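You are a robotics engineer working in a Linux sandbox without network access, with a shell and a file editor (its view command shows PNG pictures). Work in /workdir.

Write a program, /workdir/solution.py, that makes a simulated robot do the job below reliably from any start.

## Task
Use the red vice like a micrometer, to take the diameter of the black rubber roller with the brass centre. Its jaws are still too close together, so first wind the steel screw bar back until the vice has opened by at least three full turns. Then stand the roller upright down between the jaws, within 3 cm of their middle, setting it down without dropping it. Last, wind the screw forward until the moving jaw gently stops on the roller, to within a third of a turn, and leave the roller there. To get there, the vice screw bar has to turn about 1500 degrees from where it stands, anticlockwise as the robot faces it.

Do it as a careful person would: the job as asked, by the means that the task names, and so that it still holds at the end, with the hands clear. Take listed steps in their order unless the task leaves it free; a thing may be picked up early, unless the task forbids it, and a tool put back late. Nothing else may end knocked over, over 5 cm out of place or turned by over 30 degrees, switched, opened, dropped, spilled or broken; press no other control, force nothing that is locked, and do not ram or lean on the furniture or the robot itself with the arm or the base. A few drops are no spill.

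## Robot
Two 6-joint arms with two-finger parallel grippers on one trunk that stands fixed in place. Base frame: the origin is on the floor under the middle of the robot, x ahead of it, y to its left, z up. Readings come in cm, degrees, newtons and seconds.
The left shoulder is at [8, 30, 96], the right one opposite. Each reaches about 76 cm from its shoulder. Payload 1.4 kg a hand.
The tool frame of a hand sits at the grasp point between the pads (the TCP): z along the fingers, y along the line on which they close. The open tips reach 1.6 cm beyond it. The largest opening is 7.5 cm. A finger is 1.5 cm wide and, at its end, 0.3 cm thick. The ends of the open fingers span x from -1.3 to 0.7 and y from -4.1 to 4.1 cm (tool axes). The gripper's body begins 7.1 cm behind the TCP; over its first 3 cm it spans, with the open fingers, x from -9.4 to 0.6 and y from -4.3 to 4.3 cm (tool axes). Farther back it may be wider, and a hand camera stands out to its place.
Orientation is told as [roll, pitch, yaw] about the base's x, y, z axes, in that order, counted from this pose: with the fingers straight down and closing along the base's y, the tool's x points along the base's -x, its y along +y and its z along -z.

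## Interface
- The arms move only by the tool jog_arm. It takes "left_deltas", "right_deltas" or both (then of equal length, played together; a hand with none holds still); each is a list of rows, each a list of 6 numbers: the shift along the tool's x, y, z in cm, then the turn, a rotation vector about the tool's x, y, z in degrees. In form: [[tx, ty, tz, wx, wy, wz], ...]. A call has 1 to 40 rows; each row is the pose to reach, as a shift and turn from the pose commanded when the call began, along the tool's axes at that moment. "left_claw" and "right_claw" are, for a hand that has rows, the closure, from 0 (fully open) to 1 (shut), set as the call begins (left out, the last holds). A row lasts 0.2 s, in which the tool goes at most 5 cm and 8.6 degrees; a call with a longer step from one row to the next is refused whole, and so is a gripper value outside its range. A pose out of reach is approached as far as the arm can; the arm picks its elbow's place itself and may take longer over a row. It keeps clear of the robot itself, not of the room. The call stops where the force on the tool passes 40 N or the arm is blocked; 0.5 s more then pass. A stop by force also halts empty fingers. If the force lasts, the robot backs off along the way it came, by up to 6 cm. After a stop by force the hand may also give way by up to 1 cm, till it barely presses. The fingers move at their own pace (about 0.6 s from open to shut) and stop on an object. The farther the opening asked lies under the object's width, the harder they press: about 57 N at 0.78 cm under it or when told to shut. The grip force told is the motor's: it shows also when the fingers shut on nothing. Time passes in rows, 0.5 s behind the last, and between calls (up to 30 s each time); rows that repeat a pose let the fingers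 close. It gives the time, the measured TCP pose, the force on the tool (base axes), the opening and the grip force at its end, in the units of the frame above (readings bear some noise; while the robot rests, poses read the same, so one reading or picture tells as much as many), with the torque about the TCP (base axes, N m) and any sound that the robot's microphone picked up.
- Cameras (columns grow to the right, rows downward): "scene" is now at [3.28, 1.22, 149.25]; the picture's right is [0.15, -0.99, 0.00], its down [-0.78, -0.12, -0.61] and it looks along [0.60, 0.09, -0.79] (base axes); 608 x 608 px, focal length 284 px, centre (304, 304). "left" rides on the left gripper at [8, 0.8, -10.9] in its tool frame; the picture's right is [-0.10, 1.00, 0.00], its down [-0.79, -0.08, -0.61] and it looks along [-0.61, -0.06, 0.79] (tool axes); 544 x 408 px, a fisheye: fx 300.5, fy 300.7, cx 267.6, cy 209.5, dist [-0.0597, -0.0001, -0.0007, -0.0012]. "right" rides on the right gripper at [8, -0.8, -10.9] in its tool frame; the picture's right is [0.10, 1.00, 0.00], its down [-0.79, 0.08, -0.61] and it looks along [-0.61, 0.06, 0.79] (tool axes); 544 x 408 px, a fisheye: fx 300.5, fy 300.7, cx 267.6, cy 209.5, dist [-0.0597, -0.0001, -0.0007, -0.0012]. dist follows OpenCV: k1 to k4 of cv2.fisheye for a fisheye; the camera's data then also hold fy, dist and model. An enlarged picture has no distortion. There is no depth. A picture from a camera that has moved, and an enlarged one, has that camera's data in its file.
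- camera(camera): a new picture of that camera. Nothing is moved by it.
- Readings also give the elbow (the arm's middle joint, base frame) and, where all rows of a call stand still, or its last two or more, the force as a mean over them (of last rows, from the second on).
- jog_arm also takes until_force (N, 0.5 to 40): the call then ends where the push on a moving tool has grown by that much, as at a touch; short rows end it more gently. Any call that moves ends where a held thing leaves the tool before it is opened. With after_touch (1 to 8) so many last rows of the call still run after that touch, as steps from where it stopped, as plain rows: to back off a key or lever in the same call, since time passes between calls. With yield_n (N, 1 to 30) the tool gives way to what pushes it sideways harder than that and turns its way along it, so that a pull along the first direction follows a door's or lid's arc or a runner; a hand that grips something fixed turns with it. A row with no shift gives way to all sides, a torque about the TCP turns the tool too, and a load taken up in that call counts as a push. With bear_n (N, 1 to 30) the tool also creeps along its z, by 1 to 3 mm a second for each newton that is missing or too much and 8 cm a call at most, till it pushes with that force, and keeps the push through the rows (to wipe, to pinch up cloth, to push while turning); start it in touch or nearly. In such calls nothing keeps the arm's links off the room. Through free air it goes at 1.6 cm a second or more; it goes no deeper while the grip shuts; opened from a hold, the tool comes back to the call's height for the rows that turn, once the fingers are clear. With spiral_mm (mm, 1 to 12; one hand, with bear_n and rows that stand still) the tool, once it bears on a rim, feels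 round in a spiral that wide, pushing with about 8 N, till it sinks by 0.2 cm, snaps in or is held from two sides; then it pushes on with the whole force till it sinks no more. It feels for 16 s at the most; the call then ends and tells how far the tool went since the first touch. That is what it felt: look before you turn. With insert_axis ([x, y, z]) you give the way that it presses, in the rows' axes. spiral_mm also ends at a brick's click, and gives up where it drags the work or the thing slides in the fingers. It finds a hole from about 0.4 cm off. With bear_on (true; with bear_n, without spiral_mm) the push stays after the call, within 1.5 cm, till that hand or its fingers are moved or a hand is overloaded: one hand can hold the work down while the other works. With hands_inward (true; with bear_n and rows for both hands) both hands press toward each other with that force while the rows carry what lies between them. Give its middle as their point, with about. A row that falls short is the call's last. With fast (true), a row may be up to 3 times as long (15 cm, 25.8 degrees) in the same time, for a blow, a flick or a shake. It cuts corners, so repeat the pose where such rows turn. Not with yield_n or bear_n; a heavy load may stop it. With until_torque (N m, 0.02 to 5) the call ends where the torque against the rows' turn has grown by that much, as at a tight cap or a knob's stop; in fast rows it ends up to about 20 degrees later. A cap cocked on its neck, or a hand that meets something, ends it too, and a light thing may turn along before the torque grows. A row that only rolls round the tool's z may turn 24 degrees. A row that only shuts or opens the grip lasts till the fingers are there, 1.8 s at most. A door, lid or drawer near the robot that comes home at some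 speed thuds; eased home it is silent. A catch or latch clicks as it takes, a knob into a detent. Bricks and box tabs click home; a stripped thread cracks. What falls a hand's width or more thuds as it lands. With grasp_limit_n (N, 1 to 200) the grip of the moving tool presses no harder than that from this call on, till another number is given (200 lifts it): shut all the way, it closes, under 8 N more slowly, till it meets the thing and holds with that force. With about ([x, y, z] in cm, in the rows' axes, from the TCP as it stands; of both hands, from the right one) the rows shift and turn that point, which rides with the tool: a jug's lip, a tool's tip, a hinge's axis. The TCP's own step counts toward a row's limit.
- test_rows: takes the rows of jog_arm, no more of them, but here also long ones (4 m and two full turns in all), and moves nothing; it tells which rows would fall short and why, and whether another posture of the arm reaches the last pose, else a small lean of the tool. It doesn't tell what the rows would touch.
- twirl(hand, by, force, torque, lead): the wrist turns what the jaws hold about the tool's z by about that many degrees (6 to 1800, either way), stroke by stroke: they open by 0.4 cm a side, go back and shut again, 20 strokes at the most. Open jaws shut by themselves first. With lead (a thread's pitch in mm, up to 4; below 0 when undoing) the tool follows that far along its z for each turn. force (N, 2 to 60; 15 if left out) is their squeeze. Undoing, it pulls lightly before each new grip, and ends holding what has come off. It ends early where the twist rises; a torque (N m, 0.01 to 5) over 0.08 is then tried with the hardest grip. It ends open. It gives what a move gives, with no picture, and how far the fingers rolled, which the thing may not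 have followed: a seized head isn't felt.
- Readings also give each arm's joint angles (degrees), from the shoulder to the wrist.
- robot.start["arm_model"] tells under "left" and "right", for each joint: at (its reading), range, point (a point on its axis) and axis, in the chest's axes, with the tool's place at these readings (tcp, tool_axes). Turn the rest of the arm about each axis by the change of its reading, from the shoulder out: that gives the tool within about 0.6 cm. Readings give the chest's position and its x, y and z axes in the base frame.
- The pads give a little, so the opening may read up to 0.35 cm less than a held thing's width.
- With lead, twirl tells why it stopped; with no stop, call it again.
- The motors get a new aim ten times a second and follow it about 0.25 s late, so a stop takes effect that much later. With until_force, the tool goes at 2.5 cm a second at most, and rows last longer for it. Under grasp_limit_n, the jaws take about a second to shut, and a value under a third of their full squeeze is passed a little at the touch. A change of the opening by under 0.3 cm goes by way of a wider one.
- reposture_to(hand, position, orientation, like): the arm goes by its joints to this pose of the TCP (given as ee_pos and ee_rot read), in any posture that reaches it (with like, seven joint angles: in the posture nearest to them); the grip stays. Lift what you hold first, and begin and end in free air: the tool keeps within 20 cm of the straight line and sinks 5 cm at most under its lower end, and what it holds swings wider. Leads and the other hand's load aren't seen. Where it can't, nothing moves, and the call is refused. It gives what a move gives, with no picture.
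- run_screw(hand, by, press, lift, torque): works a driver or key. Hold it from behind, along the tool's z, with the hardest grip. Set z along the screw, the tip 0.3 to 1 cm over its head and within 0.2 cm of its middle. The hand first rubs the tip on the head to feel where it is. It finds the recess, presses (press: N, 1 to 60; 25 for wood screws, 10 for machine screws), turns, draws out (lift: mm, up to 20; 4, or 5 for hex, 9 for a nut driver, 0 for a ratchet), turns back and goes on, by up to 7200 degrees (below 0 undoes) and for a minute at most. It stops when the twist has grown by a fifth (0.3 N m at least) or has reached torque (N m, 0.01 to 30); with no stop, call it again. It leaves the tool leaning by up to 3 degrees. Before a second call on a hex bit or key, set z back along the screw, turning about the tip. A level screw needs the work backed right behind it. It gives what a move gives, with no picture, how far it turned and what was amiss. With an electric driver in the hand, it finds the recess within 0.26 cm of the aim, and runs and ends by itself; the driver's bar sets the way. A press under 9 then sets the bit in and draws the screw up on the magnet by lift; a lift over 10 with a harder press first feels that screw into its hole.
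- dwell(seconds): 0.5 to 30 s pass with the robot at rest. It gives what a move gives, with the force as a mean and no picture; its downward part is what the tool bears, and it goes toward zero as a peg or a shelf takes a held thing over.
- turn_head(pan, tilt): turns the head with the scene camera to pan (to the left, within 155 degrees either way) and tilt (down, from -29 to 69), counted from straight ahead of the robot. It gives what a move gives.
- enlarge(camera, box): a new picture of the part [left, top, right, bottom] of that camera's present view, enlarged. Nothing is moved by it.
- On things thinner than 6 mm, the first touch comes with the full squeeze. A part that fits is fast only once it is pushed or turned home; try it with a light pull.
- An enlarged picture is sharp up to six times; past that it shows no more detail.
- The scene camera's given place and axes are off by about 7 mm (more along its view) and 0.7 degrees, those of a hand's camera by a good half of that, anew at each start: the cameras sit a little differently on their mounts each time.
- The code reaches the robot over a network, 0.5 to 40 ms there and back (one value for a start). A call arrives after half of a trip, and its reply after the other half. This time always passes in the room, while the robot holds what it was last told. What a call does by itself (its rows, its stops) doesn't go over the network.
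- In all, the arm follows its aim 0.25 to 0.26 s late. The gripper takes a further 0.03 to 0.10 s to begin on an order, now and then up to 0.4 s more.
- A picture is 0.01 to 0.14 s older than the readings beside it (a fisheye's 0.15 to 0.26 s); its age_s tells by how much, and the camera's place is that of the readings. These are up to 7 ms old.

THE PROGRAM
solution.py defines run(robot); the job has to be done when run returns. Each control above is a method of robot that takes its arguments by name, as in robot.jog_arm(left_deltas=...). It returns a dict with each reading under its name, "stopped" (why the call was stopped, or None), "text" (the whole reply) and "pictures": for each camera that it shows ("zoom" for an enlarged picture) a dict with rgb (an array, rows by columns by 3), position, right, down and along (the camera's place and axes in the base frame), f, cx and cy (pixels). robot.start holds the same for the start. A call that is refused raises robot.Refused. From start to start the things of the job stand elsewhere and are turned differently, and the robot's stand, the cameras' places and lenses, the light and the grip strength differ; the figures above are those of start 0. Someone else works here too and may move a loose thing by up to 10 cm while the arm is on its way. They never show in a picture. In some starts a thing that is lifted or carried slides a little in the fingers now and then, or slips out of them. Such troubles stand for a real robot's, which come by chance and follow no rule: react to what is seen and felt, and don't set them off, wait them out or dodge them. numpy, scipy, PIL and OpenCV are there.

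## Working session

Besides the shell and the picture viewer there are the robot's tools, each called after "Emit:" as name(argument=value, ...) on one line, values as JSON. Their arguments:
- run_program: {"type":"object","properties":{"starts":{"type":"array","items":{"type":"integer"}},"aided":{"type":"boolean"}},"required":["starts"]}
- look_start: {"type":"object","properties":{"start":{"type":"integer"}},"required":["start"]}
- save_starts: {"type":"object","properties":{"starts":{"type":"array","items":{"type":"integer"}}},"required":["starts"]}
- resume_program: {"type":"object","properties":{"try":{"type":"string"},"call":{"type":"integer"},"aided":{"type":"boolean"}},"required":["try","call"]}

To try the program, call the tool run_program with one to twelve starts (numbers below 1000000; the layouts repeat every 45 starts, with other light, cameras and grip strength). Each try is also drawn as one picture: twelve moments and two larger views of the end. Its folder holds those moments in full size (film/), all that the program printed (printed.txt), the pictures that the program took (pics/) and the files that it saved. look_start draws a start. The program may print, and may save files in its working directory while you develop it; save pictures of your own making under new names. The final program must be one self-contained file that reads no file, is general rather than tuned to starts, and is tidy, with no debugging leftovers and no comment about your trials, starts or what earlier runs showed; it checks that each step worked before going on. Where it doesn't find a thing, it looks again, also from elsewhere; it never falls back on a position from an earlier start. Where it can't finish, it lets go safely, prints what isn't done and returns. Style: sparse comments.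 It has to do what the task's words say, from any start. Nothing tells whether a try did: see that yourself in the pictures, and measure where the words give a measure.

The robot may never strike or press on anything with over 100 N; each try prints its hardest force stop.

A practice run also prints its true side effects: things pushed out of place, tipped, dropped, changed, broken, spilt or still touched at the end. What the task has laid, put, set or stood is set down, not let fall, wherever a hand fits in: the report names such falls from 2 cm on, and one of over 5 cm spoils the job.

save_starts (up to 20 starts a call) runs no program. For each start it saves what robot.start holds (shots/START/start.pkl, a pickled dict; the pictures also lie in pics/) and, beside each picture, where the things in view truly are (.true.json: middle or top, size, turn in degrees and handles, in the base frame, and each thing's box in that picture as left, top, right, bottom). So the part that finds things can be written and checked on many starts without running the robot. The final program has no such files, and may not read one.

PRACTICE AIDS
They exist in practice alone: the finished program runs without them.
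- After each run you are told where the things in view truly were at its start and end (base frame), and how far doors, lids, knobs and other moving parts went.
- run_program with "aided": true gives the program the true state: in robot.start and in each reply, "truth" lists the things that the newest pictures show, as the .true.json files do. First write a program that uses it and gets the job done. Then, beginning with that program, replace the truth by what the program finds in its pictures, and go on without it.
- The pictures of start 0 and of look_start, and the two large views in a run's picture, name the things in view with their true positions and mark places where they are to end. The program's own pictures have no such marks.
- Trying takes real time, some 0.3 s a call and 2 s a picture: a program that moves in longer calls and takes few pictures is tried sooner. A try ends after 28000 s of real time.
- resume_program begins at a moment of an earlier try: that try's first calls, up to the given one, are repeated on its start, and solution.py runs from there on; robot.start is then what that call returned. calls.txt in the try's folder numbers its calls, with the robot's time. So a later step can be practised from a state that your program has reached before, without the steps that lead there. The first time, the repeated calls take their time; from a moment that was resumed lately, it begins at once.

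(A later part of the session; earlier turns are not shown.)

```bash
cd /workdir; cat src/b_vision.py
```

```text
# ---------------------------------------------------------------- pictures

class View:
    """A picture with its camera, and the maps in which edges are sought."""

    def __init__(self, picture, shift=0.0):
        self.rgb = np.asarray(picture["rgb"])
        self.eye = np.asarray(picture["position"], float) + shift
        self.axes = np.array([picture[k] for k in ("right", "down", "along")], float)
        self.f = np.array([picture["f"], picture.get("fy", picture["f"])], float)
        self.centre = np.array([picture["cx"], picture["cy"]], float)
        self.dist = picture["dist"] if picture.get("model") == "fisheye" else None
        self.size = np.array(self.rgb.shape[1::-1])
        self.smooth = cv2.GaussianBlur(self.rgb.astype(np.float32), (0, 0), 0.8)
        self.value = self.smooth.max(2)
        self.chroma = self.smooth[..., 0] - self.smooth[..., 1:].max(2)
        self.redness = self.chroma / (self.smooth[..., 0] + 15)
        self.hidden = np.zeros(self.value.shape, np.uint8)
        if self.dist is not None:
            rows, cols = np.indices(self.value.shape)
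            self.hidden[np.hypot(cols - self.centre[0], rows - self.centre[1]) > 0.92 * self.f[0]] = 1

    def _bend(self, t):
        return 1 + sum(k * t ** (2 * i + 2) for i, k in enumerate(self.dist))

    def project(self, points):
        c = (np.asarray(points, float) - self.eye) @ self.axes.T
        if self.dist is None:
            return self.centre + self.f * c[..., :2] / np.maximum(c[..., 2:], 1e-3)
        r = np.linalg.norm(c[..., :2], axis=-1, keepdims=True) + 1e-9
        t = np.minimum(np.arctan2(r, c[..., 2:]), 1.5)
        return self.centre + self.f * c[..., :2] / r * t * self._bend(t)

    def ray(self, pixel):
        xy = (np.asarray(pixel, float) - self.centre) / self.f
        if self.dist is None:
            return unit(np.append(xy, 1) @ self.axes)
        t = r = np.linalg.norm(xy) + 1e-9
        for _ in range(8):
            t = r / self._bend(t)
        return unit(np.append(xy / r * np.sin(t), np.cos(t)) @ self.axes)

    def scale_at(self, point):
        """Pixels to the centimetre."""
        depth = np.linalg.norm(point - self.eye) if self.dist is not None else (point - self.eye) @ self.axes[2]
        return self.f[0] / max(depth, 5.0)

    def sample(self, image, pixels, order=1, outside=np.nan):
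        return map_coordinates(image, [pixels[..., 1] - 0.5, pixels[..., 0] - 0.5], order=order, cval=outside)

    def shows(self, pixels):
        return self.sample(self.hidden, pixels, 0, 1) == 0

    def paint(self, mask, corners, value=1):
        """Fill in the outline of a convex body."""
        a, b = np.triu_indices(len(corners), 1) if self.dist is not None and len(corners) < 20 else (0, 0)
        points = np.vstack([corners, *(corners[a] * k + corners[b] * (1 - k) for k in (0.25, 0.5, 0.75))])
        pixels = np.clip(self.project(points) - 0.5, -3000, 3000)
        cv2.fillConvexPoly(mask, cv2.convexHull(np.round(pixels * 8).astype(np.int32)), value, shift=3)
        return mask

    def hide(self, corners, margin=3):
        mask = self.paint(np.zeros_like(self.hidden), corners)
        self.hidden |= cv2.dilate(mask, np.ones((2 * margin + 1,) * 2, np.uint8))

    def red_step(self, pixels):
        red = self.sample(self.redness, pixels)
        return self.sample(self.chroma, pixels), (red[:, :-12] > 0.33) & (red[:, 12:] < 0.3)

    def dark_step(self, pixels):
        value, red = self.sample(self.value, pixels), self.sample(self.redness, pixels)
        inner, outer = value[:, :-12], value[:, 12:]
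        return -value, (inner < 115) & (red[:, :-12] < 0.25) & (outer > 1.3 * inner + 10)


def find_edges(view, cue, pixels, normals, reach):
    """For each outline point, how far along its normal the picture's edge lies."""
    steps = np.arange(-reach - 3, reach + 3.01, 0.5)
    probes = pixels[:, None] + normals[:, None] * steps[None, :, None]
    level, plausible = cue(probes)
    shown = view.shows(probes)
    drop, steps = np.nan_to_num(level[:, 5:-7] - level[:, 7:-5]), steps[6:-6]
    peak = (drop >= np.roll(drop, 1, 1)) & (drop >= np.roll(drop, -1, 1)) & (drop > 3)
    peak &= plausible & shown[:, :-12] & shown[:, 12:]
    peak[:, [0, -1]] = False
    merit = np.where(peak, np.sqrt(np.abs(drop)) * np.exp(-(steps / reach) ** 2), 0)
    rows, best = np.arange(len(pixels)), np.clip(merit.argmax(1), 1, len(steps) - 2)
    a, b, c = (drop[rows, best + k] for k in (-1, 0, 1))
    offset = steps[best] + 0.5 * np.clip(0.5 * (a - c) / np.minimum(a - 2 * b + c, -1e-6), -1, 1)
    return offset, merit[rows, best] > 0, shown[:, reach * 2] & shown[:, reach * 2 + 12]


Fit = namedtuple("Fit", "x share count doubt")


def fit_outline(view, cue, outline, spread, scale, reach, start=None):
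    """Adjust parameters (zero give or take spread) until a model's outline lies on the picture's edges.

    outline(x) gives a function from parameters to points, and the outline's tangents and outward normals.
    """
    spread = np.asarray(spread, float)
    x = np.zeros(len(spread)) if start is None else np.array(start, float)
    nothing = Fit(x, 0.0, 0, spread)
    for window in [*np.geomspace(max(reach * scale, 4), 3, 10), 3, 3]:
        window = int(round(window))
        points, tangents, outward = outline(x)
        here = points(x)
        if len(here) < 8:
            return nothing
        pixels = view.project(here)
        normals = unit(view.project(here + 0.05 * tangents) - pixels)[:, ::-1] * [-1, 1]
        normals *= np.sign(((view.project(here + 0.05 * outward) - pixels) * normals).sum(1))[:, None]
        offset, found, shown = find_edges(view, cue, pixels, normals, window)
        if found.sum() < 8:
            return nothing
        J = np.stack([((view.project(points(x + 0.01 * e)) - pixels) * normals).sum(1) / 0.01
                      for e in np.eye(len(x))], 1)[found]
        step = np.zeros(len(x))
        for _ in range(6):
            weight = 1 / (1 + ((offset[found] - J @ step) / (0.3 * window)) ** 2) / (0.7 * window) ** 2
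            information = (J.T * weight) @ J + np.diag(spread ** -2.0)
            step = np.linalg.solve(information, (J.T * weight) @ offset[found] - x / spread ** 2)
        x = x + step
    good = int((found & (np.abs(offset) < max(1.3, 0.09 * scale))).sum())
    return Fit(x, good / max(shown.sum(), 1), good, np.sqrt(np.diag(np.linalg.inv(information))))


def nudged(pose, x, pivot=(0, 0, 0)):
    """The pose moved by x[:3] and turned by x[3:6] about pivot, all in its own axes."""
    spin = rotation(x[3:6])
    return pose.carry(Pose(x[:3] + pivot - spin @ pivot, spin))


# ---------------------------------------------------------------- the vice in pictures

VICE_EDGES = [along_edges(part.edges, 0.5) for part in VICE]
VICE_POINTS, VICE_TANGENTS = (np.vstack(column) for column in zip(*VICE_EDGES))
VICE_MOVES = np.concatenate([np.full(len(e[0]), part.moves) for part, e in zip(VICE, VICE_EDGES)])


def first_hit(eye, targets, gap):
    """Distance to the vice along the rays to the targets, and whether it is red there."""
    parts = VICE + [TABLE]
    hits = np.array([part.hit(eye, unit(targets - eye), gap) for part in parts])
    depth = hits.min(0)
    return depth, np.array([part.red for part in parts])[hits.argmin(0)] & np.isfinite(depth)


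def red_mask(view, pose, gap):
    mask = np.zeros_like(view.hidden)
    for part in VICE[:-1]:
        view.paint(mask, pose.place(part.corners - X * gap * part.moves), int(part.red))
    return mask > 0


def fit_vice(view, guess, gap, shift, tilt, slack):
    """The vice's pose and gap near a guess, with the fit; shift, tilt and slack say how near."""
    pivot = np.array([-gap / 2, 0, 3.0])

    def outline(x):
        pose, opening = nudged(guess, x, pivot), gap + x[6]
        eye, points = pose.local(view.eye), VICE_POINTS - np.outer(VICE_MOVES, X * opening)
        side = unit(np.cross(VICE_TANGENTS, points - eye))
        (d0, r0), (d1, r1), (_, r2), (_, r3) = (first_hit(eye, points + side * s, opening)
                                                for s in (0.01, -0.01, 0.25, -0.25))
        keep = (np.maximum(d0, d1) > np.linalg.norm(points - eye, axis=1) - 0.15)
        keep &= (r0 != r1) & (r0 == r2) & (r1 == r3)
        outward = side * np.where(r0, -1, 1)[:, None]
        return (lambda y: nudged(guess, y, pivot).place(VICE_POINTS[keep] - np.outer(VICE_MOVES[keep], X * (gap + y[6]))),
                VICE_TANGENTS[keep] @ pose.R.T, outward[keep] @ pose.R.T)

    spread = [shift] * 3 + [tilt] * 3 + [slack]
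    scale = view.scale_at(guess.place(pivot))
    starts = [np.zeros(3)] + [sign * shift * axis for axis in (Y, Z, X) for sign in (1, -1)]
    best = None
    for start in starts:
        fit = fit_outline(view, view.red_step, outline, spread, scale, min(shift + 0.5, 2.5), np.r_[start, 0, 0, 0, 0])
        if best is None or fit.share * fit.count > best.share * best.count:
            best = fit
        if best.share > (0.7 if shift > 1 else 0.56) and best.count > 50:
            break
    return nudged(guess, best.x, pivot), gap + best.x[6], best


def red_blobs(view, join):
    """Masks of the picture's red patches, the largest first."""
    red = (view.redness > 0.33).astype(np.uint8)
    count, labels = cv2.connectedComponents(cv2.dilate(red, np.ones((join, join), np.uint8)))
    areas = np.bincount(labels[red > 0], minlength=count)
    return [(labels == k) & (red > 0) for k in np.argsort(-areas)[:6] if k and areas[k] > 150]


def blob_centre(mask):
    return np.argwhere(mask).mean(0)[::-1] + 0.5


def match_vice(view, blob):
    """Rough poses and gaps of a level vice that would fill this red patch, the likeliest first."""
    centre, area = blob_centre(blob), blob.sum()
    ray = view.ray(centre)
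    matches = []
    for yaw, gap in itertools.product(bearing(ray) + np.arange(-100, 101, 10), (2.5, 5.0, 7.5)):
        pose = Pose(view.eye + ray * 15 * view.f[0] / np.sqrt(area), rotation(Z * yaw))
        for _ in range(3):
            mask = red_mask(view, pose, gap)
            if not mask.any():
                break
            far = np.linalg.norm(pose.p - view.eye)
            moved = pose.p + (ray - view.ray(blob_centre(mask))) * far
            pose = Pose(view.eye + (moved - view.eye) * np.sqrt(mask.sum() / area), pose.R)
        mask = red_mask(view, pose, gap)
        matches.append(((mask & blob).sum() / (mask | blob).sum(), pose, gap))
    return sorted(matches, key=lambda match: -match[0])


def bar_angle(view, vice, gap):
    """The direction of the screw bar (modulo 180), and how clearly it stands out."""
    angles = np.arange(0, 360, 2.0)
    radii, across = np.arange(2.0, 7.0, 0.2), np.arange(-0.7, 0.71, 0.07)
    hub, eye = -X * (gap + BAR_OUT), vice.local(view.eye)
    grey = view.smooth.mean(2)
    strength = []
    for angle in angles:
        axis = bar_direction(angle)
        side = unit(np.cross(axis, hub - eye))
        points = hub + radii[:, None, None] * axis + across[None, :, None] * side
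        pixels = view.project(vice.place(points))
        shown = view.shows(pixels).all(1)
        if shown.sum() < 8:
            strength.append(np.nan)
            continue
        slope = np.diff(view.sample(grey, pixels[shown]), axis=1)
        strength.append(np.sqrt(np.abs(np.median(slope, 0))).mean() ** 2)
    both = np.reshape(strength, (2, -1))
    score = np.sqrt(np.nan_to_num(np.where(np.isnan(both), both[::-1] / 2, both)).prod(0))
    best = score.argmax()
    off = wrap(angles[:90] - angles[best], 180)
    near = np.abs(off) <= 8
    weight = np.maximum(score[near] - 0.6 * score[best], 0) + 1e-9
    return angles[best] + off[near] @ weight / weight.sum(), score[best] / (score[np.abs(off) > 16].max() + 1e-6)


# ---------------------------------------------------------------- roller and fingers in pictures

def fit_roller(view, guess, spread, reach, vice, gap):
    """The roller's pose (origin in its foot) near a guess, with the fit; the vice may hide a part."""
    pivot = Z * ROLLER_HEIGHT / 2

    def outline(x):
        pose = nudged(guess, np.append(x, 0), pivot)
        eye = pose.local(view.eye)
        sight = unit(pivot - eye)
        first = unit(np.cross(sight, [0.3, 0.5, 0.8]))
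        flat = (ROLLER - eye) @ np.array([first, np.cross(sight, first)]).T / ((ROLLER - eye) @ sight)[:, None]
        hull = ROLLER[cv2.convexHull((1000 * flat).astype(np.float32), returnPoints=False)[:, 0]]
        points, tangents = along_edges(zip(hull, np.roll(hull, -1, 0)), 0.4)
        side = unit(np.cross(tangents, points - eye))
        side *= np.sign(((points - pivot) * side).sum(1))[:, None]
        depth = np.min([first_hit(vice.local(view.eye), vice.local(pose.place(points + s * side)), gap)[0]
                        for s in (0.3, -0.3)], 0)
        keep = depth > np.linalg.norm(points - eye, axis=1) - 1.5
        return (lambda y: nudged(guess, np.append(y, 0), pivot).place(points[keep]),
                tangents[keep] @ pose.R.T, side[keep] @ pose.R.T)

    fit = fit_outline(view, view.dark_step, outline, spread, view.scale_at(guess.place(pivot)), reach)
    return nudged(guess, np.append(fit.x, 0), pivot), fit


def dark_blobs(view):
    """Masks of the dark, colourless patches that are thick enough to be the roller."""
    usual = np.percentile(view.value[view.hidden == 0], 70)
    dark = ((view.value < 0.5 * usual) & (view.redness < 0.25) & (view.hidden == 0)).astype(np.uint8)
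    dark = cv2.morphologyEx(dark, cv2.MORPH_OPEN, np.ones((7, 7), np.uint8))
    count, labels, stats, _ = cv2.connectedComponentsWithStats(dark)
    return [labels == k for k in range(1, count) if stats[k, cv2.CC_STAT_AREA] > 200]


def shows_brass(view, roller):
    ring = np.vstack([np.insert(circle(r, 16), 2, ROLLER_HEIGHT, axis=1) for r in (0.5, 0.7, 0.9)])
    pixels = view.project(roller.place(ring))
    red, green, blue = (view.sample(view.smooth[..., k], pixels) for k in range(3))
    return np.mean((red > 1.3 * blue + 8) & (green > 1.15 * blue + 5)) > 0.2


def standing_roller(view, vice, gap):
    """Where in the vice's frame the roller stands, on the bench or between the jaws; or None."""
    eye, found = vice.local(view.eye), []
    for blob in dark_blobs(view):
        ray = view.ray(blob_centre(blob)) @ vice.R
        for floor, above in itertools.product((BENCH, SLIDE_TOP), (4.0, 5.5, 7.0)):
            centre = eye + ray * (floor + above - eye[2]) / min(ray[2], -0.05)
            area = blob.sum() / view.scale_at(vice.place(centre)) ** 2
            nearest, farthest, aside = (0, 50, 35) if floor == BENCH else (-gap, 0, 6)
            if nearest < centre[0] < farthest and abs(centre[1]) < aside and 10 < area < 110:
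                guess = vice.carry(Pose(centre - Z * above, np.eye(3)))
                pose, fit = fit_roller(view, guess, [1.5, 1.5, 0.1, 1, 1], 1.2, vice, gap)
                if fit.share > 0.4: log("  roller?", vice.local(pose.p), round(fit.share, 2), fit.count, shows_brass(view, pose), round(area))
                if fit.share > 0.55 and fit.count > 20 and shows_brass(view, pose):
                    found.append((fit.share * fit.count, vice.inverse().carry(pose)))
    return max(found, key=lambda pair: pair[0])[1] if found else None


def finger_bodies(opening):
    """Corners of the two fingers and the gripper's body, in the tool's frame."""
    h = opening / 2
    finger = np.array([(0.65, h, 1.6), (-0.5, h, 1.6), (0.65, h + 0.3, 1.6), (-0.5, h + 0.3, 1.6),
                       (0.4, h + 1.3, -2.6), (-1.6, h, -7), (-1.6, h + 2.8, -6.2), (-6.5, h, -5), (-6.5, h, -7)])
    body = np.array(list(itertools.product((-9.4, 0.6), (-5, 5), (-10, -7))))
    return [finger, finger * [1, -1, 1], body]


def fit_fingers(view, tool, opening):
    """How far the hand's camera sits from its stated place (tool axes), judged by the fingertips."""
    h = opening / 2
    inner = np.array([(0.6, h, 1.6), (-0.5, h, 1.6), (-2.0, h, 0.1)])
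    outer = np.array([(0.65, h + 0.27, 1.6), (0.5, h + 0.97, -1.5)])
    points, tangents = along_edges([(inner[0], inner[1]), (inner[1], inner[2]), (outer[0], outer[1])], 0.15)
    outward = np.where(points[:, 1:2] > h + 0.1, Y, -Y)
    points, tangents, outward = (np.vstack([a, a * [1, -1, 1]]) for a in (points, tangents, outward))

    def outline(_):
        return lambda y: tool.place(points - y), tangents @ tool.R.T, outward @ tool.R.T

    starts = [np.array([x, y, 0.0]) for x in (0, 0.7, -0.7) for y in (0, 0.5, -0.5)]
    return max((fit_outline(view, view.dark_step, outline, [0.5] * 3, view.scale_at(tool.p), 0.7, start)
                for start in starts), key=lambda fit: fit.share)
```

```bash
cd /workdir; cat src/c_arm.py src/d_crank.py src/d_grasp.py
```

```text
# ---------------------------------------------------------------- arms

SHOULDER_HEIGHT, SHOULDER_AHEAD, UPPER_ARM, FOREARM, ELBOW_BEND = 96.0, 2.0, 26.4, 25.23, 13.8
WRIST_LINK, HAND_LENGTH, HAND_OFFSET = 7.39, 16.65, 4.36
CAMERA_PLACE, CAMERA_AXIS = np.array([8.0, 0.0, -10.9]), unit(np.array([-0.61, 0.0, 0.79]))
JOINT_LOW = np.array([-140, -85, 26, -88, -88, -118])
JOINT_HIGH = np.array([140, 118, 175, 88, 88, 118])
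JOINT_STIFFNESS = np.array([8000, 8000, 8000, 1000, 1000, 1000])  # N cm per radian


def hand_spheres(opening):
    """Centres (tool frame) and radii of balls that fill the fingers, and of those that fill the rest."""
    h = opening / 2
    finger = [(0.45, 0.15, 1.4, 0.25), (-0.4, 0.15, 1.4, 0.25), (0.35, 0.25, 0.4, 0.3), (-1.4, 0.2, 0.4, 0.3),
              (0.25, 0.35, -0.7, 0.4), (-2.4, 0.3, -0.7, 0.4), (0.1, 0.5, -1.9, 0.5), (-3.4, 0.4, -2, 0.5),
              (-0.1, 0.7, -3.3, 0.7), (-0.5, 1, -5, 1), (-5, 0.6, -4.5, 1)]
    fingers = [(x, s * (h + y), z, r) for x, y, z, r in finger for s in (1, -1)]
    rest = [(x, y, -8.3, 1.5) for x in (-0.9, -7.9) for y in (-3.8, 0, 3.8)]
    rest += [(-4.4, 0, -12, 3.0), (-4.4, 0, -16.6, 3.2), (8.7, 0.9, -12, 1.7), (8.7, -0.9, -12, 1.7)]
    rest += [(x, 0, -12.2, 0.9) for x in (0, 2, 4, 6)]
    return np.array(fingers), np.array(rest)


class Arm:
    def __init__(self, robot, side):
        self.robot, self.side = robot, side
        self.sign = 1 if side == "left" else -1
        self.base = np.array([6.0, 30.0 * self.sign, SHOULDER_HEIGHT])
        self.camera_shift, self.camera_share = np.zeros(3), 0.0
        self.vice, self.drift, self.twist = None, np.zeros(3), np.eye(3)
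        self.sag = Pose(np.zeros(3), np.eye(3))
        self.read(robot.start)
        self.aim, self.parked = self.pose, False

    def read(self, reply):
        def get(name):
            return np.array(reply[f"{self.side}_{name}"], float)

        R = Rotation.from_euler("xyz", get("ee_rot"), degrees=True).as_matrix() @ FINGERS_DOWN
        self.pose = Pose(get("ee_pos"), R)
        self.force, self.opening = get("contact_force"), float(get("gripper_width"))
        return reply

    def joints(self, p, R):
        """Joint angles for tool poses (arrays of them too); the elbow's is below its range when out of reach."""
        x, z = R[..., 0], R[..., 2]
        w = p - z * HAND_LENGTH - x * HAND_OFFSET - self.base
        swing = np.arctan2(w[..., 1], w[..., 0])
        out = np.stack([np.cos(swing), np.sin(swing), 0 * swing], -1)
        pitch = (np.arctan2((z * out).sum(-1), z[..., 2]) + 1) % (2 * np.pi) - 1
        side = np.arcsin(np.clip((z * np.cross(Z, out)).sum(-1), -1, 1))
        r = np.hypot(w[..., 0], w[..., 1]) - SHOULDER_AHEAD - WRIST_LINK * np.sin(pitch)
        h = w[..., 2] - WRIST_LINK * np.cos(pitch)
        c = (r * r + h * h - UPPER_ARM ** 2 - FOREARM ** 2) / (2 * UPPER_ARM * FOREARM)
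        bend = np.arccos(np.clip(c, -1, 1)) - np.maximum(c - 1, 0) * 5
        lift = np.arctan2(r, h) - np.arctan2(FOREARM * np.sin(bend), UPPER_ARM + FOREARM * np.cos(bend))
        x0 = out * np.cos(pitch)[..., None] - Z * np.sin(pitch)[..., None]
        roll = np.arctan2((np.cross(z, x0) * x).sum(-1), (x0 * x).sum(-1))
        elbow = bend + np.radians(ELBOW_BEND)
        return np.degrees(np.stack([swing, lift, elbow, pitch - lift - elbow, side, roll], -1))

    def links(self, q):
        """Elbow, wrist and tool pose for joint angles (arrays of them too)."""
        swing, lift, elbow, pitch, side, roll = (np.radians(q[..., k:k + 1]) for k in range(6))
        out = X * np.cos(swing) + Y * np.sin(swing)

        def slope(a):
            return out * np.sin(a) + Z * np.cos(a)

        at_elbow = self.base + out * SHOULDER_AHEAD + UPPER_ARM * slope(lift)
        at_wrist = at_elbow + FOREARM * slope(lift + elbow - np.radians(ELBOW_BEND))
        ahead, x0 = slope(lift + elbow + pitch), slope(lift + elbow + pitch + np.pi / 2)
        z = ahead * np.cos(side) + np.cross(Z, out) * np.sin(side)
        x = x0 * np.cos(roll) + np.cross(z, x0) * np.sin(roll)
        tcp = at_wrist + WRIST_LINK * ahead + HAND_LENGTH * z + HAND_OFFSET * x
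        return at_elbow, at_wrist, Pose(tcp, np.stack([x, np.cross(z, x), z], -1))

    def give(self, q, point, force):
        """How far the joints' aims have to run ahead for a point of the tool to press with this force."""
        here = self.links(q)[2].place(point)
        levers = np.stack([self.links(q + 0.1 * e)[2].place(point) - here for e in np.eye(6)], -2) / np.radians(0.1)
        return np.degrees(levers @ force / JOINT_STIFFNESS)

    def pressing(self, pose, point, force):
        """The aim under which the soft arm stands at the pose while the point presses with the force."""
        q = np.clip(self.joints(*pose), JOINT_LOW, JOINT_HIGH)
        free, loaded = (self.links(angles)[2] for angles in (q, q + self.give(q, point, force)))
        return pose.carry(free.inverse().carry(loaded))

    def slack(self, pose, point=None, force=None, first=0):
        """Degrees left to the nearest limit of the joints from first on."""
        q = self.joints(*pose)
        ahead = q if force is None else q + self.give(q, point, force)
        return np.minimum(np.minimum(q, ahead) - JOINT_LOW, JOINT_HIGH - np.maximum(q, ahead))[..., first:].min(-1)

    def over_plate(self, pose):
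        """Room between the robot's own base plate and the hand and wrist."""
        wrist = self.links(self.joints(*pose))[1]
        return np.minimum(room(hand_spheres(0.0)[1], pose, [ROBOT_PLATE]), ROBOT_PLATE.distance(wrist) - 4.5)

    def inward(self, inner):
        """The level direction (vice frame) in which the arm folds."""
        swing = self.joints(*self.outer(inner))[..., 0]
        return -turned(rotation(np.multiply.outer(swing, Z)), X) @ self.vice.R

    def pulled_in(self, inner, way=None):
        """A pose in the vice's frame, drawn back as far as the arm's length demands."""
        way = self.inward(inner) if way is None else unit(way * [1, 1, 0])
        for _ in range(30):
            far = self.joints(*self.outer(inner))[..., 2:3] < JOINT_LOW[2]
            if not far.any():
                break
            inner = inner.shifted(0.4 * way * far)
        return inner

    def lifted(self, inner, up):
        return self.pulled_in(inner.shifted(Z * up), -inner.R[:, 2])

    def raised(self, inner):
        return self.pulled_in(inner.shifted(Z * np.maximum(CARRY_HEIGHT - inner.p[..., 2:], 0)))

    def sweep(self, start, end):
        """Poses from start to end with every joint moving evenly."""
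        a, b = self.joints(*start), self.joints(*end)
        n = int(np.abs(b - a).max() / 2) + 1
        fine = [Pose(*pose) for pose in zip(*self.links(a + np.outer(np.arange(1, n + 1) / n, b - a))[2])]
        poses = [start]
        for pose, following in zip(fine[:-1], fine[1:]):
            if len(line(poses[-1], following, 4.0, 7.5)) > 1:
                poses += line(poses[-1], pose, 4.5, 8.0)
        return poses[1:] + line(poses[-1], end, 4.5, 8.0)

    def follow(self, poses, claw=None, **options):
        """Go through the poses; False if the arm stopped or fell short on the way."""
        for first in range(0, len(poses), 40):
            batch = poses[first:first + 40]
            call = {f"{self.side}_deltas": [[*map(float, self.aim.local(p)), *map(float, turn_vector(self.aim.R.T @ R))]
                                            for p, R in batch]}
            if claw is not None:
                call[f"{self.side}_claw"] = float(claw)
            reply = self.read(self.robot.jog_arm(**call, **options))
            dump(self, batch[-1], reply)
            if reply["stopped"] or any(key.startswith(f"{self.side} hand out of reach") for key in reply):
                self.aim = self.pose
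                return False
            self.aim = batch[-1]
        return True

    def go(self, pose, step=3.0, **options):
        return self.follow(line(self.aim, pose, step), **options)

    def close_in(self, inner, tries=3):
        """Go to a pose in the vice's frame and make up for sag and friction; False if it stays off."""
        goal = self.outer(inner)
        self.go(Pose(goal.p + self.sag.p, self.sag.R @ goal.R), step=1.5)
        for _ in range(tries):
            miss, skew = goal.p - self.pose.p, turn_vector(goal.R @ self.pose.R.T)
            if np.linalg.norm(miss) < 0.25 and np.linalg.norm(skew) < 1.5:
                break
            self.sag = Pose(np.clip(self.sag.p + 0.8 * miss, -3, 3), rotation(0.6 * skew.clip(-4, 4)) @ self.sag.R)
            self.go(Pose(goal.p + self.sag.p, self.sag.R @ goal.R))
        log("  close_in", self.inner().p, "miss", inner.p - self.inner().p, "sag", self.sag.p, turn_vector(self.sag.R), self.force)
        return np.linalg.norm(goal.p - self.pose.p) < 0.8

    def grip(self, opening, **options):
        return self.follow([self.aim] * 5, claw=np.clip(1 - opening / FULL_OPENING, 0, 1), **options)

    def picture(self):
        """A picture of the hand's camera, with the fingers masked out."""
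        self.read(self.robot.dwell(seconds=0.5))
        picture = self.robot.camera(camera=self.side)["pictures"][self.side]
        self.calibrate(picture)
        view = View(picture, self.pose.R @ self.camera_shift)
        for corners in finger_bodies(self.opening):
            view.hide(self.pose.place(corners))
        return view

    def calibrate(self, picture):
        if self.camera_share < 0.85 and self.opening > FULL_OPENING - 0.2:
            fit = fit_fingers(View(picture), self.pose, self.opening)
            if fit.share > max(self.camera_share, 0.5):
                self.camera_shift, self.camera_share = fit.x - Z * 0.1, fit.share

    def rise(self):
        """Up into the free air above the vice."""
        start = self.inner(self.aim)
        poses = [start] + [self.lifted(start, up) for up in (1, 2, 3, 4) if start.p[2] + up < CARRY_HEIGHT]
        poses += map(self.pulled_in, line(poses[-1], self.raised(poses[-1]), 2.0))
        return self.follow([self.outer(pose) for pose in poses])

    def travel(self, inner):
        """Go to a pose in the vice's frame from above."""
        self.parked = False
        above = self.outer(self.raised(inner))
        if not self.follow(self.sweep(self.aim, above) + line(above, self.outer(inner))):
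            raise Trouble(f"the {self.side} arm was stopped on its way")

    def park(self):
        if not self.parked:
            self.rise() if self.vice else self.go(self.aim.shifted(Z * 9))
            rest = Pose(np.array([20.0, 48.0 * self.sign, 104.0]), attitude(52 * self.sign, 60))
            self.parked = self.follow(self.sweep(self.aim, rest), claw=0)

    def outer(self, inner):
        """The pose to command for one in the vice's frame."""
        p, R = self.vice.carry(inner)
        return Pose(p + self.drift, self.twist @ R)

    def inner(self, pose=None):
        p, R = pose or self.pose
        return self.vice.inverse().carry(Pose(p - self.drift, self.twist.T @ R))

    def vice_as_read(self):
        return self.pose.carry(self.inner().inverse())

    def settle_on(self, seen):
        """Take up the error of the readings, given the vice's pose as the hand's camera sees it."""
        p, R = self.vice.carry(seen.inverse().carry(self.pose))
        self.drift, self.twist = self.pose.p - p, self.pose.R @ R.T


# ---------------------------------------------------------------- pushing the bar round

CRANK_RADIUS, CRANK_DEPTH, BAR_RADIUS = 6.2, 1.5, 0.45
ENTRY_LAG, STAND_OFF, NODE = 30, 4.0, 15
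TIP_CORNERS = np.array([(x, y, 1.6) for x in (0.65, -0.5) for y in (0.3, -0.3)])
TIP_EDGES = np.array([(x, y * s, 1.0) for x, y in ((0.06, -0.24), (1.0, -0.1)) for s in (1, -1)])
CRANK_GRID = np.stack(np.meshgrid(np.arange(-50, 51, 10), np.arange(-10, 51, 10), np.arange(-120, 121, 15),
                                  indexing="ij"), -1)


def tip_section(R, depth):
    """Where the edges of the shut fingers (tool frame) cross the bar's plane, passed by depth."""
    ahead, steepness = R[..., 0, :] @ TIP_CORNERS.T, np.maximum(R[..., 0, :] @ TIP_EDGES.T, 0.3)
    return TIP_CORNERS - TIP_EDGES * ((ahead - ahead.mean(-1, keepdims=True) + depth) / steepness)[..., None]


def pushing_pose(R, angle, sense, gap):
    """The tool's pose (vice frame) with the fingers against a bar at this angle, and their point of touch."""
    push, section = bar_direction(angle + 90 * sense), tip_section(R, CRANK_DEPTH)
    weight = np.exp(turned(section, push @ R) / 0.3)[..., None]
    point = (weight * section).sum(-2) / weight.sum(-2)
    touch = bar_direction(angle) * CRANK_RADIUS - push * BAR_RADIUS - X * (gap + BAR_OUT)
    return Pose(touch - turned(R, point), R), point


class Crank:
    """A half turn of the bar from the angle first on, with the hand's yaw, dip and roll along it."""

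    def __init__(self, arm, sense, first, course):
        self.arm, self.sense, self.first, self.course = arm, sense, first, np.array(course, float)
        self.efforts = [2.5] * 3

    def pose(self, angle, gap):
        nodes = np.arange(len(self.course)) * NODE - ENTRY_LAG
        R = attitude(*(np.interp(self.sense * (angle - self.first), nodes, column) for column in self.course.T))
        return pushing_pose(R, angle, self.sense, gap)

    def ahead(self, screw):
        """How far along the half turn one end of the bar stands."""
        return (self.sense * (screw - self.first) + 15) % 180 - 15

    def entry(self, angle, gap, out):
        """The pose behind a bar at this angle, drawn out from the bar's plane."""
        return self.pose(angle - self.sense * ENTRY_LAG, gap)[0].shifted(-X * out)

    def front(self, tool, gap, near):
        """The angle of a bar that lies against the fingers of this tool."""
        corners = tool.place(tip_section(tool.R, tool.place(TIP_CORNERS)[:, 0].mean() + gap + BAR_OUT))
        return near + self.sense * max(self.sense * wrap(bar_bearing(corner) - near)
                                       + np.degrees(BAR_RADIUS / np.hypot(*corner[1:])) for corner in corners)


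def crank_costs(arm, sense, angle, gaps):
    """For all attitudes, how badly they suit pushing the bar at this angle, and going in or out there."""
    R = attitude(*CRANK_GRID.reshape(-1, 3).T)
    fingers, rest = hand_spheres(0.0)
    push, edges = bar_direction(angle + 90 * sense), unit(TIP_EDGES) @ np.swapaxes(R, 1, 2)
    (near, point), (far, _) = (pushing_pose(R, angle, sense, gap) for gap in (min(gaps), max(gaps)))
    drawn_out = arm.outer(far.shifted(-X * STAND_OFF))
    slack = np.minimum(*(arm.slack(arm.outer(pose), point, 7 * arm.vice.R @ push) for pose in (near, far)))
    clearance = np.min([room(fingers, near, VICE[5:], min(gaps)) + 0.5,
                        room(rest, near, VICE[5:] + [TABLE, BAR_SWEEP], min(gaps)),
                        arm.over_plate(arm.outer(far)) - 0.5], 0)
    slope = np.degrees(np.arctan2(-edges @ push, edges[..., 0])).max(1)
    crowding = shortage(clearance, 2.2, 0.8) + shortage(edges[..., 0].min(1), 0.45, 0.2)
    sideways = np.abs(arm.joints(*arm.outer(far))[:, 4])
    pushing = (crowding + shortage(slack, 15, 3) + shortage(-slope, -10, -45) + shortage(-sideways, -45, -80)
               + 2 * (1 - R[..., 0] @ push) + 5 * (1 - R[:, 0, 2]))
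    to_jaw = unit(arm.vice.place([-max(gaps) - 2, 0, 2]) - drawn_out.place(CAMERA_PLACE))
    aside = np.degrees(np.arccos((to_jaw * turned(drawn_out.R, CAMERA_AXIS)).sum(1)))
    entering = (crowding + shortage(arm.slack(drawn_out), 12, 2) + shortage(arm.over_plate(drawn_out), 2.5, 1)
                + 0.3 * np.maximum(aside - 25, 0))
    return pushing.reshape(CRANK_GRID.shape[:3]), entering.reshape(CRANK_GRID.shape[:3])


def plan_crank(arms, sense, gaps):
    """The arm, half circle and gently changing attitudes that push the bar most safely."""
    best, least = None, FORBIDDEN
    for arm in arms:
        costs = {angle: crank_costs(arm, sense, angle, gaps) for angle in range(0, 360, NODE)}
        for first in costs:
            totals = []
            for ahead in range(-ENTRY_LAG, 181, NODE):
                pushing, entering = costs[(first + sense * ahead) % 360]
                cost = pushing * (ahead >= 0) + entering * (ahead < 0 or ahead == 180)
                totals.append(cost + (np.minimum(totals[-1], minimum_filter(totals[-1], 3, mode="nearest") + 0.5)
                                      if totals else 0))
            if totals[-1].min() < least:
                best, least = (arm, first, totals), totals[-1].min()
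    if best is None:
        raise Trouble("neither hand can get at the screw bar")
    arm, first, totals = best
    cells = np.moveaxis(np.indices(CRANK_GRID.shape[:3]), 0, -1)
    path = [np.unravel_index(totals[-1].argmin(), totals[-1].shape)]
    for total in totals[-2::-1]:
        apart = np.abs(cells - path[-1]).max(-1)
        path.append(np.unravel_index((total + np.where(apart > 1, np.inf, 0.5 * apart)).argmin(), total.shape))
    log("crank", arm.side, sense, first, round(least), [tuple(int(x) for x in CRANK_GRID[cell]) for cell in path[::-1]])
    return Crank(arm, sense, first, [CRANK_GRID[cell] for cell in path[::-1]])


# ---------------------------------------------------------------- holding the roller

RELEASE_OPENING = 6.8
SEAT = np.array([-ROLLER_RADIUS - 0.4, 0.0, SLIDE_TOP])
# Dip of the fingers, how far below the roller's top they hold it, and how far short of its axis.
HOLDS = np.array(list(itertools.product(np.arange(15, 56, 2.5), (0.7, 1.1, 1.6, 2.2), (0.0, 0.5, 1.0))))

Move = namedtuple("Move", "cost arm hold pick_yaw place_yaw target")


def holding_pose(foot, yaw, hold):
    dip, below, short = np.asarray(hold).T
    ahead = turned(rotation(np.multiply.outer(yaw, Z)), X)
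    p = foot + np.multiply.outer(ROLLER_HEIGHT - below, Z) - ahead * np.asarray(short)[..., None]
    return Pose(p, attitude(yaw, dip))


def hold_costs(arm, foot, gap, opening):
    """For every hold on a roller that stands at foot, the cost of the best yaw and that yaw."""
    yaws = bearing(foot - arm.vice.local(arm.base)) + np.arange(-70, 71, 5)
    pose = holding_pose(foot, np.repeat(yaws, len(HOLDS)), np.tile(HOLDS, (len(yaws), 1)))
    cost = 0.5 * shortage(arm.slack(arm.outer(pose)), 12, 0) + 0.002 * arm.joints(*arm.outer(pose))[:, 4] ** 2
    fingers, rest = hand_spheres(opening)
    things = VICE + CLUTTER + [TABLE, LEVEL_BAR]
    able = cost < FORBIDDEN
    if able.any():
        low = Pose(pose.p[able], pose.R[able])
        high = arm.raised(low)
        way_up = [Pose(low.p + (high.p - low.p) * part, low.R) for part in (0, 0.2, 0.4, 0.6, 0.8)]
        cost[able] += (shortage(room(fingers, low, things, gap), 1.2, 0.1)
                       + shortage(np.min([room(rest, at, things, gap) for at in way_up], 0), 2.0, 0.0)
                       + 0.5 * shortage(arm.slack(arm.outer(high), first=3), 18, 4))
    cost = cost.reshape(len(yaws), -1)
    return cost.min(0), yaws[cost.argmin(0)]


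def plan_move(arms, foot, target, gap):
    """The best way to take the roller from foot to target with one hold."""
    moves = []
    for arm in arms:
        pick, pick_yaw = hold_costs(arm, foot, gap, FULL_OPENING)
        place, place_yaw = hold_costs(arm, target, gap, RELEASE_OPENING)
        cost = pick + place + 8 * (2.2 - HOLDS[:, 1]) ** 2 + 6 * HOLDS[:, 2] ** 2
        k = cost.argmin()
        moves.append(Move(cost[k], arm, HOLDS[k], pick_yaw[k], place_yaw[k], target))
    return min(moves, key=lambda move: move.cost)
```

```bash
cd /workdir; cat src/e_job.py; cat src/x_dev.py
```

```text
# ---------------------------------------------------------------- the job

LEAST_OPENING, AIMED_OPENING = 3 * 360, 4 * 360
DIAMETER = 2 * ROLLER_RADIUS


class Job:
    def __init__(self, robot):
        self.robot = robot
        self.arms = [Arm(robot, side) for side in ("left", "right")]
        self.vice = None
        self.screw = self.first_screw = 0.0

    @property
    def gap(self):
        return gap_at(self.screw)

    def clear_hands(self):
        for arm in self.arms:
            arm.park()

    # ---- looking

    def scenes(self):
        """The head's view as it stands, then from other sides."""
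        yield View(self.robot.camera(camera="scene")["pictures"]["scene"])
        for pan, tilt in ((35, 50), (-35, 50), (70, 45), (-70, 45), (0, 45)):
            self.robot.turn_head(pan=pan, tilt=tilt)
            yield View(self.robot.camera(camera="scene")["pictures"]["scene"])

    def enlarged(self, scene, pixel, half):
        half = int(np.clip(half, 25, scene.size.min() // 2 - 1))
        left, top = (int(c) for c in np.clip(np.subtract(pixel, half), 0, scene.size - 2 * half))
        box = [left, top, left + 2 * half, top + 2 * half]
        return View(self.robot.enlarge(camera="scene", box=box)["pictures"]["zoom"])

    def find_vice(self):
        for arm in self.arms:
            arm.calibrate(self.robot.start["pictures"][arm.side])
        self.clear_hands()
        for scene in self.scenes():
            for blob in red_blobs(scene, 5):
                view = self.enlarged(scene, blob_centre(blob), 1.4 * np.sqrt(blob.sum()))
                for patch in red_blobs(view, 25)[:1]:
                    for overlap, guess, gap in match_vice(view, patch)[:4]:
                        if overlap < 0.6:
                            break
                        pose, gap, fit = fit_vice(view, guess, gap, 2.5, 5, 2)
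                        log("vice", round(overlap, 2), pose.p, round(gap, 2), round(fit.share, 2), fit.count)
                        if fit.share > 0.55 and fit.count > 100 and angle_between(pose.R[:, 2], Z) < 5:
                            self.vice = Pose(pose.p, rotation(Z * bearing(pose.R[:, 0])))
                            self.screw = screw_at(gap) + wrap(bar_angle(view, pose, gap)[0] - screw_at(gap), 180)
                            self.first_screw = self.screw
                            for arm in self.arms:
                                arm.vice = self.vice
                            return
        raise Trouble("the vice is not to be seen")

    def overviews(self, *frames):
        """Enlarged views from the head, each with the vice's pose and gap in it; frames are (middle, radius)."""
        for scene in self.scenes():
            for middle, radius in frames:
                centre = self.vice.place(middle)
                pixel = scene.project(centre)
                if scene.shows(pixel[None])[0]:
                    view = self.enlarged(scene, pixel, radius * scene.scale_at(centre))
                    pose, gap, fit = fit_vice(view, self.vice, self.gap, 1.5, 2, 0.7)
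                    log("overview", pose.p, round(gap, 2), round(self.gap, 2), round(fit.share, 2), fit.count)
                    if fit.share > 0.55 and fit.count > 80:
                        yield view, pose, gap

    def read_screw(self):
        """Read the vice like a micrometer: the half turns from the gap, the rest from the bar."""
        for view, pose, gap in self.overviews(([-2, 0, 1], 17)):
            near = screw_at(gap) if abs(screw_at(gap) - self.screw) > 110 else self.screw
            angle, clarity = bar_angle(view, pose, gap)
            self.screw = near + wrap(angle - near, 180) * (clarity > 1.5)
            log("read_screw", round(screw_at(gap)), round(self.screw), round(clarity, 1), "true", true_bar())
            return
        raise Trouble("the vice is not to be seen")

    def find_roller(self):
        for view, pose, gap in self.overviews(([9, 3, 0], 22), ([16, 3, -2], 36)):
            roller = standing_roller(view, pose, gap)
            if roller:
                log("roller", roller.p, turn_vector(roller.R), true_roller(self))
                return roller.p
        raise Trouble("no upright roller is to be seen")

    def sight(self, arm, view, shift, slack=0.1):
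        """Correct an arm by its camera's view of the vice; False if that shows too little of it."""
        pose, gap, fit = fit_vice(view, arm.vice_as_read(), self.gap, shift, 2 * shift + 1, slack)
        good = fit.share > 0.5 and fit.count > 30
        if good:
            arm.settle_on(pose)
        log("sight", good, round(fit.share, 2), fit.count, "gap", round(gap, 2), round(self.gap, 2), arm.drift, turn_vector(arm.twist), fit.doubt[[0, 1, 2, 6]])
        return good

    def sight_from(self, arm, inner, shift, slack=0.1):
        """Look at the vice from a pose, or failing that from farther back; gives the view."""
        for back in (0, 3, 6):
            arm.go(arm.outer(inner.shifted(back * (arm.inward(inner) + Z / 2))))
            view = arm.picture()
            if self.sight(arm, view, shift + back / 4, slack):
                return view
        raise Trouble(f"the {arm.side} hand's camera does not find the vice")

    # ---- the screw

    def line_up(self, crank):
        """Bring the fingers before the place behind the bar where they go in; gives the bar's angle."""
        for _ in range(3):
            start = crank.first + crank.sense * crank.ahead(self.screw)
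            view = self.sight_from(crank.arm, crank.entry(start, self.gap, STAND_OFF), 1.0)
            angle, clarity = bar_angle(view, crank.arm.vice_as_read(), self.gap)
            error = wrap(angle - start, 180)
            log("bar error", round(error, 1), "clarity", round(clarity, 1), "screw", round(self.screw + error), "true", true_bar())
            if clarity < (1.2 if abs(error) < 20 else 2.0):
                return start
            self.screw += error
            if abs(error) < 15:
                return start + error
        raise Trouble("the screw bar is not where it is expected")

    def push(self, crank, start, way):
        """Push the bar on from start, learning what force that takes; gives its angle and whether it stopped."""
        arm, sense = crank.arm, crank.sense
        front, gone, force, limit = start - sense * ENTRY_LAG, 0.0, 0.0, 8.0
        for _ in range(40):
            gap = gap_at(self.screw + sense * gone)
            feeling = sense < 0 and gap < DIAMETER + 0.05
            if feeling:
                limit = np.percentile(crank.efforts, 90) + 1.3
            wanted = front + sense * np.clip(way - sense * (front - start), 5, 10 if feeling else 20)
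            pose, point = crank.pose(wanted, gap)
            pose, push = arm.outer(pose), self.vice.R @ bar_direction(wanted + 90 * sense)
            moved = arm.go(arm.pressing(pose, point, force * push))
            front = crank.front(arm.inner(), gap, wanted)
            softness = (arm.pressing(pose, point, push).place(point) - pose.place(point)) @ push
            force = max(force + 0.8 * sense * np.radians(wanted - front) * CRANK_RADIUS / softness, 0)
            gone = max(gone, sense * (front - start))
            if gone > 10 and not feeling:
                crank.efforts.append(force)
            at = arm.inner().place(point) + X * (gap + BAR_OUT)
            log("  want %.0f front %.0f screw %.0f true %.0f r %.1f x %.1f force %.1f limit %.1f soft %.2f F %.1f |F| %.0f tilt %.0f" % (wanted, front, self.screw + sense * gone, true_bar(), np.hypot(*at[1:]), at[0], force, limit, softness, -arm.force @ push, np.linalg.norm(arm.force), angle_between(arm.pose.R[:, 2], pose.R[:, 2])))
            if gone > way - 1 or force > limit or not moved:
                break
        self.screw += sense * gone
        return start + sense * gone, force > limit and gone < way - 1

    def stroke(self, crank, start, way):
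        """Put the fingers in behind the bar, push it on and draw them out; True if the screw stopped."""
        arm = crank.arm
        before, inside = (arm.outer(crank.entry(start, self.gap, out)) for out in (STAND_OFF, 0))
        if not arm.follow(line(arm.aim, before) + line(before, inside, 1.5)):
            arm.go(before)
            return False
        end, stopped = self.push(crank, start, way)
        loose = crank.pose(end - crank.sense * 10, self.gap)[0]
        arm.go(arm.outer(loose))
        arm.go(arm.outer(loose.shifted(-X * STAND_OFF)))
        return stopped

    def wind(self, goal):
        """Wind the screw to this angle, half a turn at a time; True if it stops before."""
        sense = 1 if goal > self.screw else -1
        crank = plan_crank(self.arms, sense, (self.gap, gap_at(goal)))
        ready, stopped = crank.entry(crank.first, self.gap, STAND_OFF + 2), False
        crank.arm.travel(ready)
        self.sight_from(crank.arm, ready, 2.0, 0.5)
        crank.arm.grip(0, grasp_limit_n=20)
        for _ in range(int(abs(goal - self.screw) / 150) + 4):
            start, way = self.line_up(crank), sense * (goal - self.screw)
            if stopped or way < 6:
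                break
            stopped = self.stroke(crank, start, min(way, 180 - sense * (start - crank.first)))
        self.clear_hands()
        self.read_screw()
        return stopped

    def open_vice(self):
        """The bar is left level, where it is least in the way of the hand that brings the roller."""
        goal = 180 * round((self.first_screw + AIMED_OPENING) / 180)
        for _ in range(2):
            if abs(goal - self.screw) > 12:
                self.wind(goal + 3 * np.sign(goal - self.screw))
        if self.screw - self.first_screw < LEAST_OPENING + 30 or abs(wrap(self.screw, 180)) > 20:
            raise Trouble("the screw does not turn far enough")

    def close_vice(self):
        if not self.wind(screw_at(DIAMETER - 0.4)):
            raise Trouble("the jaw met nothing")
        stop = self.screw
        if self.gap > DIAMETER + 0.1:
            raise Trouble("the screw stopped with the jaw short of the roller")
        # The stop can only be felt once the rubber is squeezed, so that squeeze is eased off again.
        touch = min(screw_at(DIAMETER) + 14, stop + 100)
        if touch - self.screw > 8:
            self.wind(touch)
        if self.screw - stop > 115:
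            raise Trouble("the jaw has come away from the roller")
        if not self.seated(self.find_roller()):
            raise Trouble("the roller is no longer between the jaws")
        print(f"The roller's diameter is {self.gap:.1f} cm.")

    # ---- the roller

    def seated(self, foot):
        return foot[2] > SLIDE_TOP - 1 and -self.gap < foot[0] < 0 and abs(foot[1]) < 1.5

    def watch(self, arm, foot, spread):
        """The roller's foot as the hand's camera sees it, near where it is expected."""
        view, vice = arm.picture(), arm.vice_as_read()
        pose, fit = fit_roller(view, vice.carry(Pose(foot, np.eye(3))), [spread] * 3 + [2, 2], spread, vice, self.gap)
        roller = vice.inverse().carry(pose)
        log("watch", roller.p - foot, turn_vector(roller.R), round(fit.share, 2), fit.count, fit.doubt, "hand", arm.inner().p, true_roller(self))
        if fit.share < 0.6 or fit.count < 12:
            raise Trouble("the roller is not where it stood")
        return roller.place(Z * ROLLER_HEIGHT) - Z * ROLLER_HEIGHT

    def check_grip(self, arm):
        if abs(arm.opening - DIAMETER) > 0.7:
            raise Trouble("the roller is not in the fingers")

    def pick(self, move, foot):
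        """Take hold of the roller; gives its pose in the hand."""
        arm = move.arm

        def hold(up):
            return arm.lifted(holding_pose(foot, move.pick_yaw, move.hold), up)

        clear = ROLLER_HEIGHT + 0.8 - room(np.vstack(hand_spheres(FULL_OPENING)), hold(0), [TABLE])
        arm.travel(hold(clear))
        for up, spread in ((clear, 1.5), (3.0, 0.7), (0.0, 0.5)):
            arm.close_in(hold(up))
            foot = self.watch(arm, foot, spread)
        if not arm.close_in(hold(0)):
            raise Trouble("the fingers do not get round the roller")
        held = arm.inner().inverse().carry(Pose(foot, np.eye(3)))
        arm.grip(0, grasp_limit_n=200)
        log("gripped", arm.opening, held.p, true_roller(self))
        if abs(arm.opening - DIAMETER) > 0.5:
            arm.grip(FULL_OPENING)
            raise Trouble("the fingers did not get hold of the roller")
        return Pose(held.p * [1, 0, 1], held.R)

    def in_hand(self, arm, held):
        """See how the roller now lies in the fingers, and where the hand is; gives the roller's pose in it."""
        view = arm.picture()
        self.check_grip(arm)
        for reach in (0.8, 2.0):
            spread = reach * np.array([0.8, 0.8, 1, 6, 6])
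            pose, fit = fit_roller(view, arm.pose.carry(held), spread, reach, arm.vice_as_read(), self.gap)
            new = arm.pose.inverse().carry(pose)
            log("in hand", held.inverse().carry(new).p, turn_vector(held.R.T @ new.R), round(fit.share, 2), fit.count, fit.doubt, arm.opening)
            if fit.share > 0.7 and fit.count > 12:
                held = new
                break
        view.hide(arm.pose.carry(held).place(ROLLER), 6)
        self.sight(arm, view, 0.7)
        return held

    def set_down(self, move, held):
        """Lower the roller on to its target until that bears it; False if it meets something higher up."""
        arm, planned = move.arm, attitude(move.place_yaw, move.hold[0])

        def carrying(height):
            upright = rotation(np.degrees(np.cross(planned @ held.R[:, 2], Z))) @ planned
            pose = Pose(move.target + Z * height - upright @ held.p, upright)
            return arm.pulled_in(pose, arm.inward(pose) * Y if self.seated(move.target) else None)

        def report(what):
            log(what, "believed", arm.inner().carry(held).p, turn_vector(arm.inner().carry(held).R)[:2], "true", true_roller(self), arm.force, arm.opening)

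        over = JAW_TOP + 1.6 - move.target[2]
        arm.rise()
        arm.close_in(arm.raised(arm.inner()))
        for height, back in ((over, 7), (over, 0), (3.0, 0)):
            self.check_grip(arm)
            arm.close_in(carrying(height).shifted(back * arm.inward(carrying(height))))
            held = self.in_hand(arm, held)
            if not back:
                arm.close_in(carrying(height))
            report("carry")
        arm.close_in(carrying(1.0))
        report("low")
        aim, heights = arm.aim, []
        for down in np.arange(0.4, 3.7, 0.4):
            arm.go(aim.shifted(-Z * down))
            self.check_grip(arm)
            heights.append(arm.inner().place(held.p)[2] - move.target[2])
            report("down %.1f" % down)
            if len(heights) > 2 and heights[-3] - heights[-1] < 0.2 and heights[-1] < 0.2 + 0.25 * down:
                return True
        return False

    def move_roller(self, foot, target):
        move = plan_move(self.arms, foot, target, self.gap)
        log("move", round(move.cost), move.arm.side, move.hold, move.pick_yaw, move.place_yaw)
        if move.cost >= FORBIDDEN:
            raise Trouble("neither hand can get at the roller")
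        arm = move.arm
        lookout = arm.pulled_in(holding_pose(target + Z * 6, move.place_yaw, move.hold))
        lookout = lookout.shifted(7 * arm.inward(lookout))
        arm.travel(lookout)
        self.sight_from(arm, lookout, 2.0)
        arm.rise()
        arm.sag = Pose(np.zeros(3), np.eye(3))
        held = self.pick(move, foot)
        back = move._replace(target=foot, place_yaw=move.pick_yaw)
        any(self.set_down(attempt, held) for attempt in (move, move, back))
        arm.grip(RELEASE_OPENING)
        log("open", true_roller(self))
        self.clear_hands()

    def seat_roller(self):
        foot = self.find_roller()
        if not self.seated(foot):
            self.move_roller(foot, np.array([-self.gap / 2, 0, SLIDE_TOP]))
            if not self.seated(self.find_roller()):
                raise Trouble("the roller does not stand in the middle of the jaws")


def run(robot):
    robot = Spy(robot)
    job = Job(robot)
    steps = [("find the vice", job.find_vice, 2), ("wind the vice open", job.open_vice, 2),
             ("stand the roller between the jaws", job.seat_roller, 5), ("wind the jaw on to the roller", job.close_vice, 3)]
    for done, (_, step, tries) in enumerate(steps):
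        for _ in range(tries):
            try:
                step()
                break
            except (Trouble, robot.Refused) as trouble:
                reason = trouble
                log("TROUBLE", trouble, true_roller(job))
                job.clear_hands()
        else:
            print(f"Not done: {'; '.join(name for name, *_ in steps[done:])} ({reason}).")
            return


# ---- dev
import time, json
np.set_printoptions(precision=2,suppress=True,linewidth=220)
LOG=open('log.txt','w');DUMP=open('dump.txt','w')
def log(*a): print(*a,file=LOG,flush=True)
def dump(arm,aim,r):
    s=arm.side
    print(json.dumps([s,arm.joints(*aim).tolist(),arm.joints(*arm.pose).tolist(),r[s+'_contact_force'],r[s+'_torque'],r[s+'_joint angles']]),file=DUMP,flush=True)
TRUTH={}
MAX_CALLS=900
class Spy:
    def __init__(s,r):
        s.r=r;s.start=r.start;s.Refused=r.Refused;s.note(r.start);s.n=0;s.t0=time.time()
    def note(s,reply):
        for t in reply.get('truth',[]) or []: TRUTH[t['name']]=t
    def __getattr__(s,n):
        f=getattr(s.r,n)
        def g(**k):
            s.n+=1
            if s.n>MAX_CALLS: raise RuntimeError('watchdog')
            reply=f(**k);s.note(reply)
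            if n in('camera','enlarge'): log('PIC call',s.n,n,k.get('camera'),'t',reply.get('t'),'wall',round(time.time()-s.t0))
            if reply.get('stopped'): log('STOPPED call',s.n,n,reply['stopped'])
            for key in reply:
                if 'reach' in key or 'sound' in key or 'heard' in key: log('NOTE call',s.n,key,reply[key])
            return reply
        return g
def true_bar(): return TRUTH.get('vice screw bar',{}).get('now',np.nan)
def true_roller(job):
    t,b=TRUTH.get('bumper roller'),TRUTH.get('vice screw bar')
    if not t or not b: return None
    if 'pose' not in TRUTH:
        R=rotation(Z*bearing(-np.array(b['axis'])));TRUTH['pose']=Pose(np.array(b['pivot'])+R@[10.75+(b['now']-2880)/600,0,0],R)
    return str(TRUTH['pose'].local(np.array(t['centre'])-Z*3.9))+' tilt %s'%t['tilt']
```

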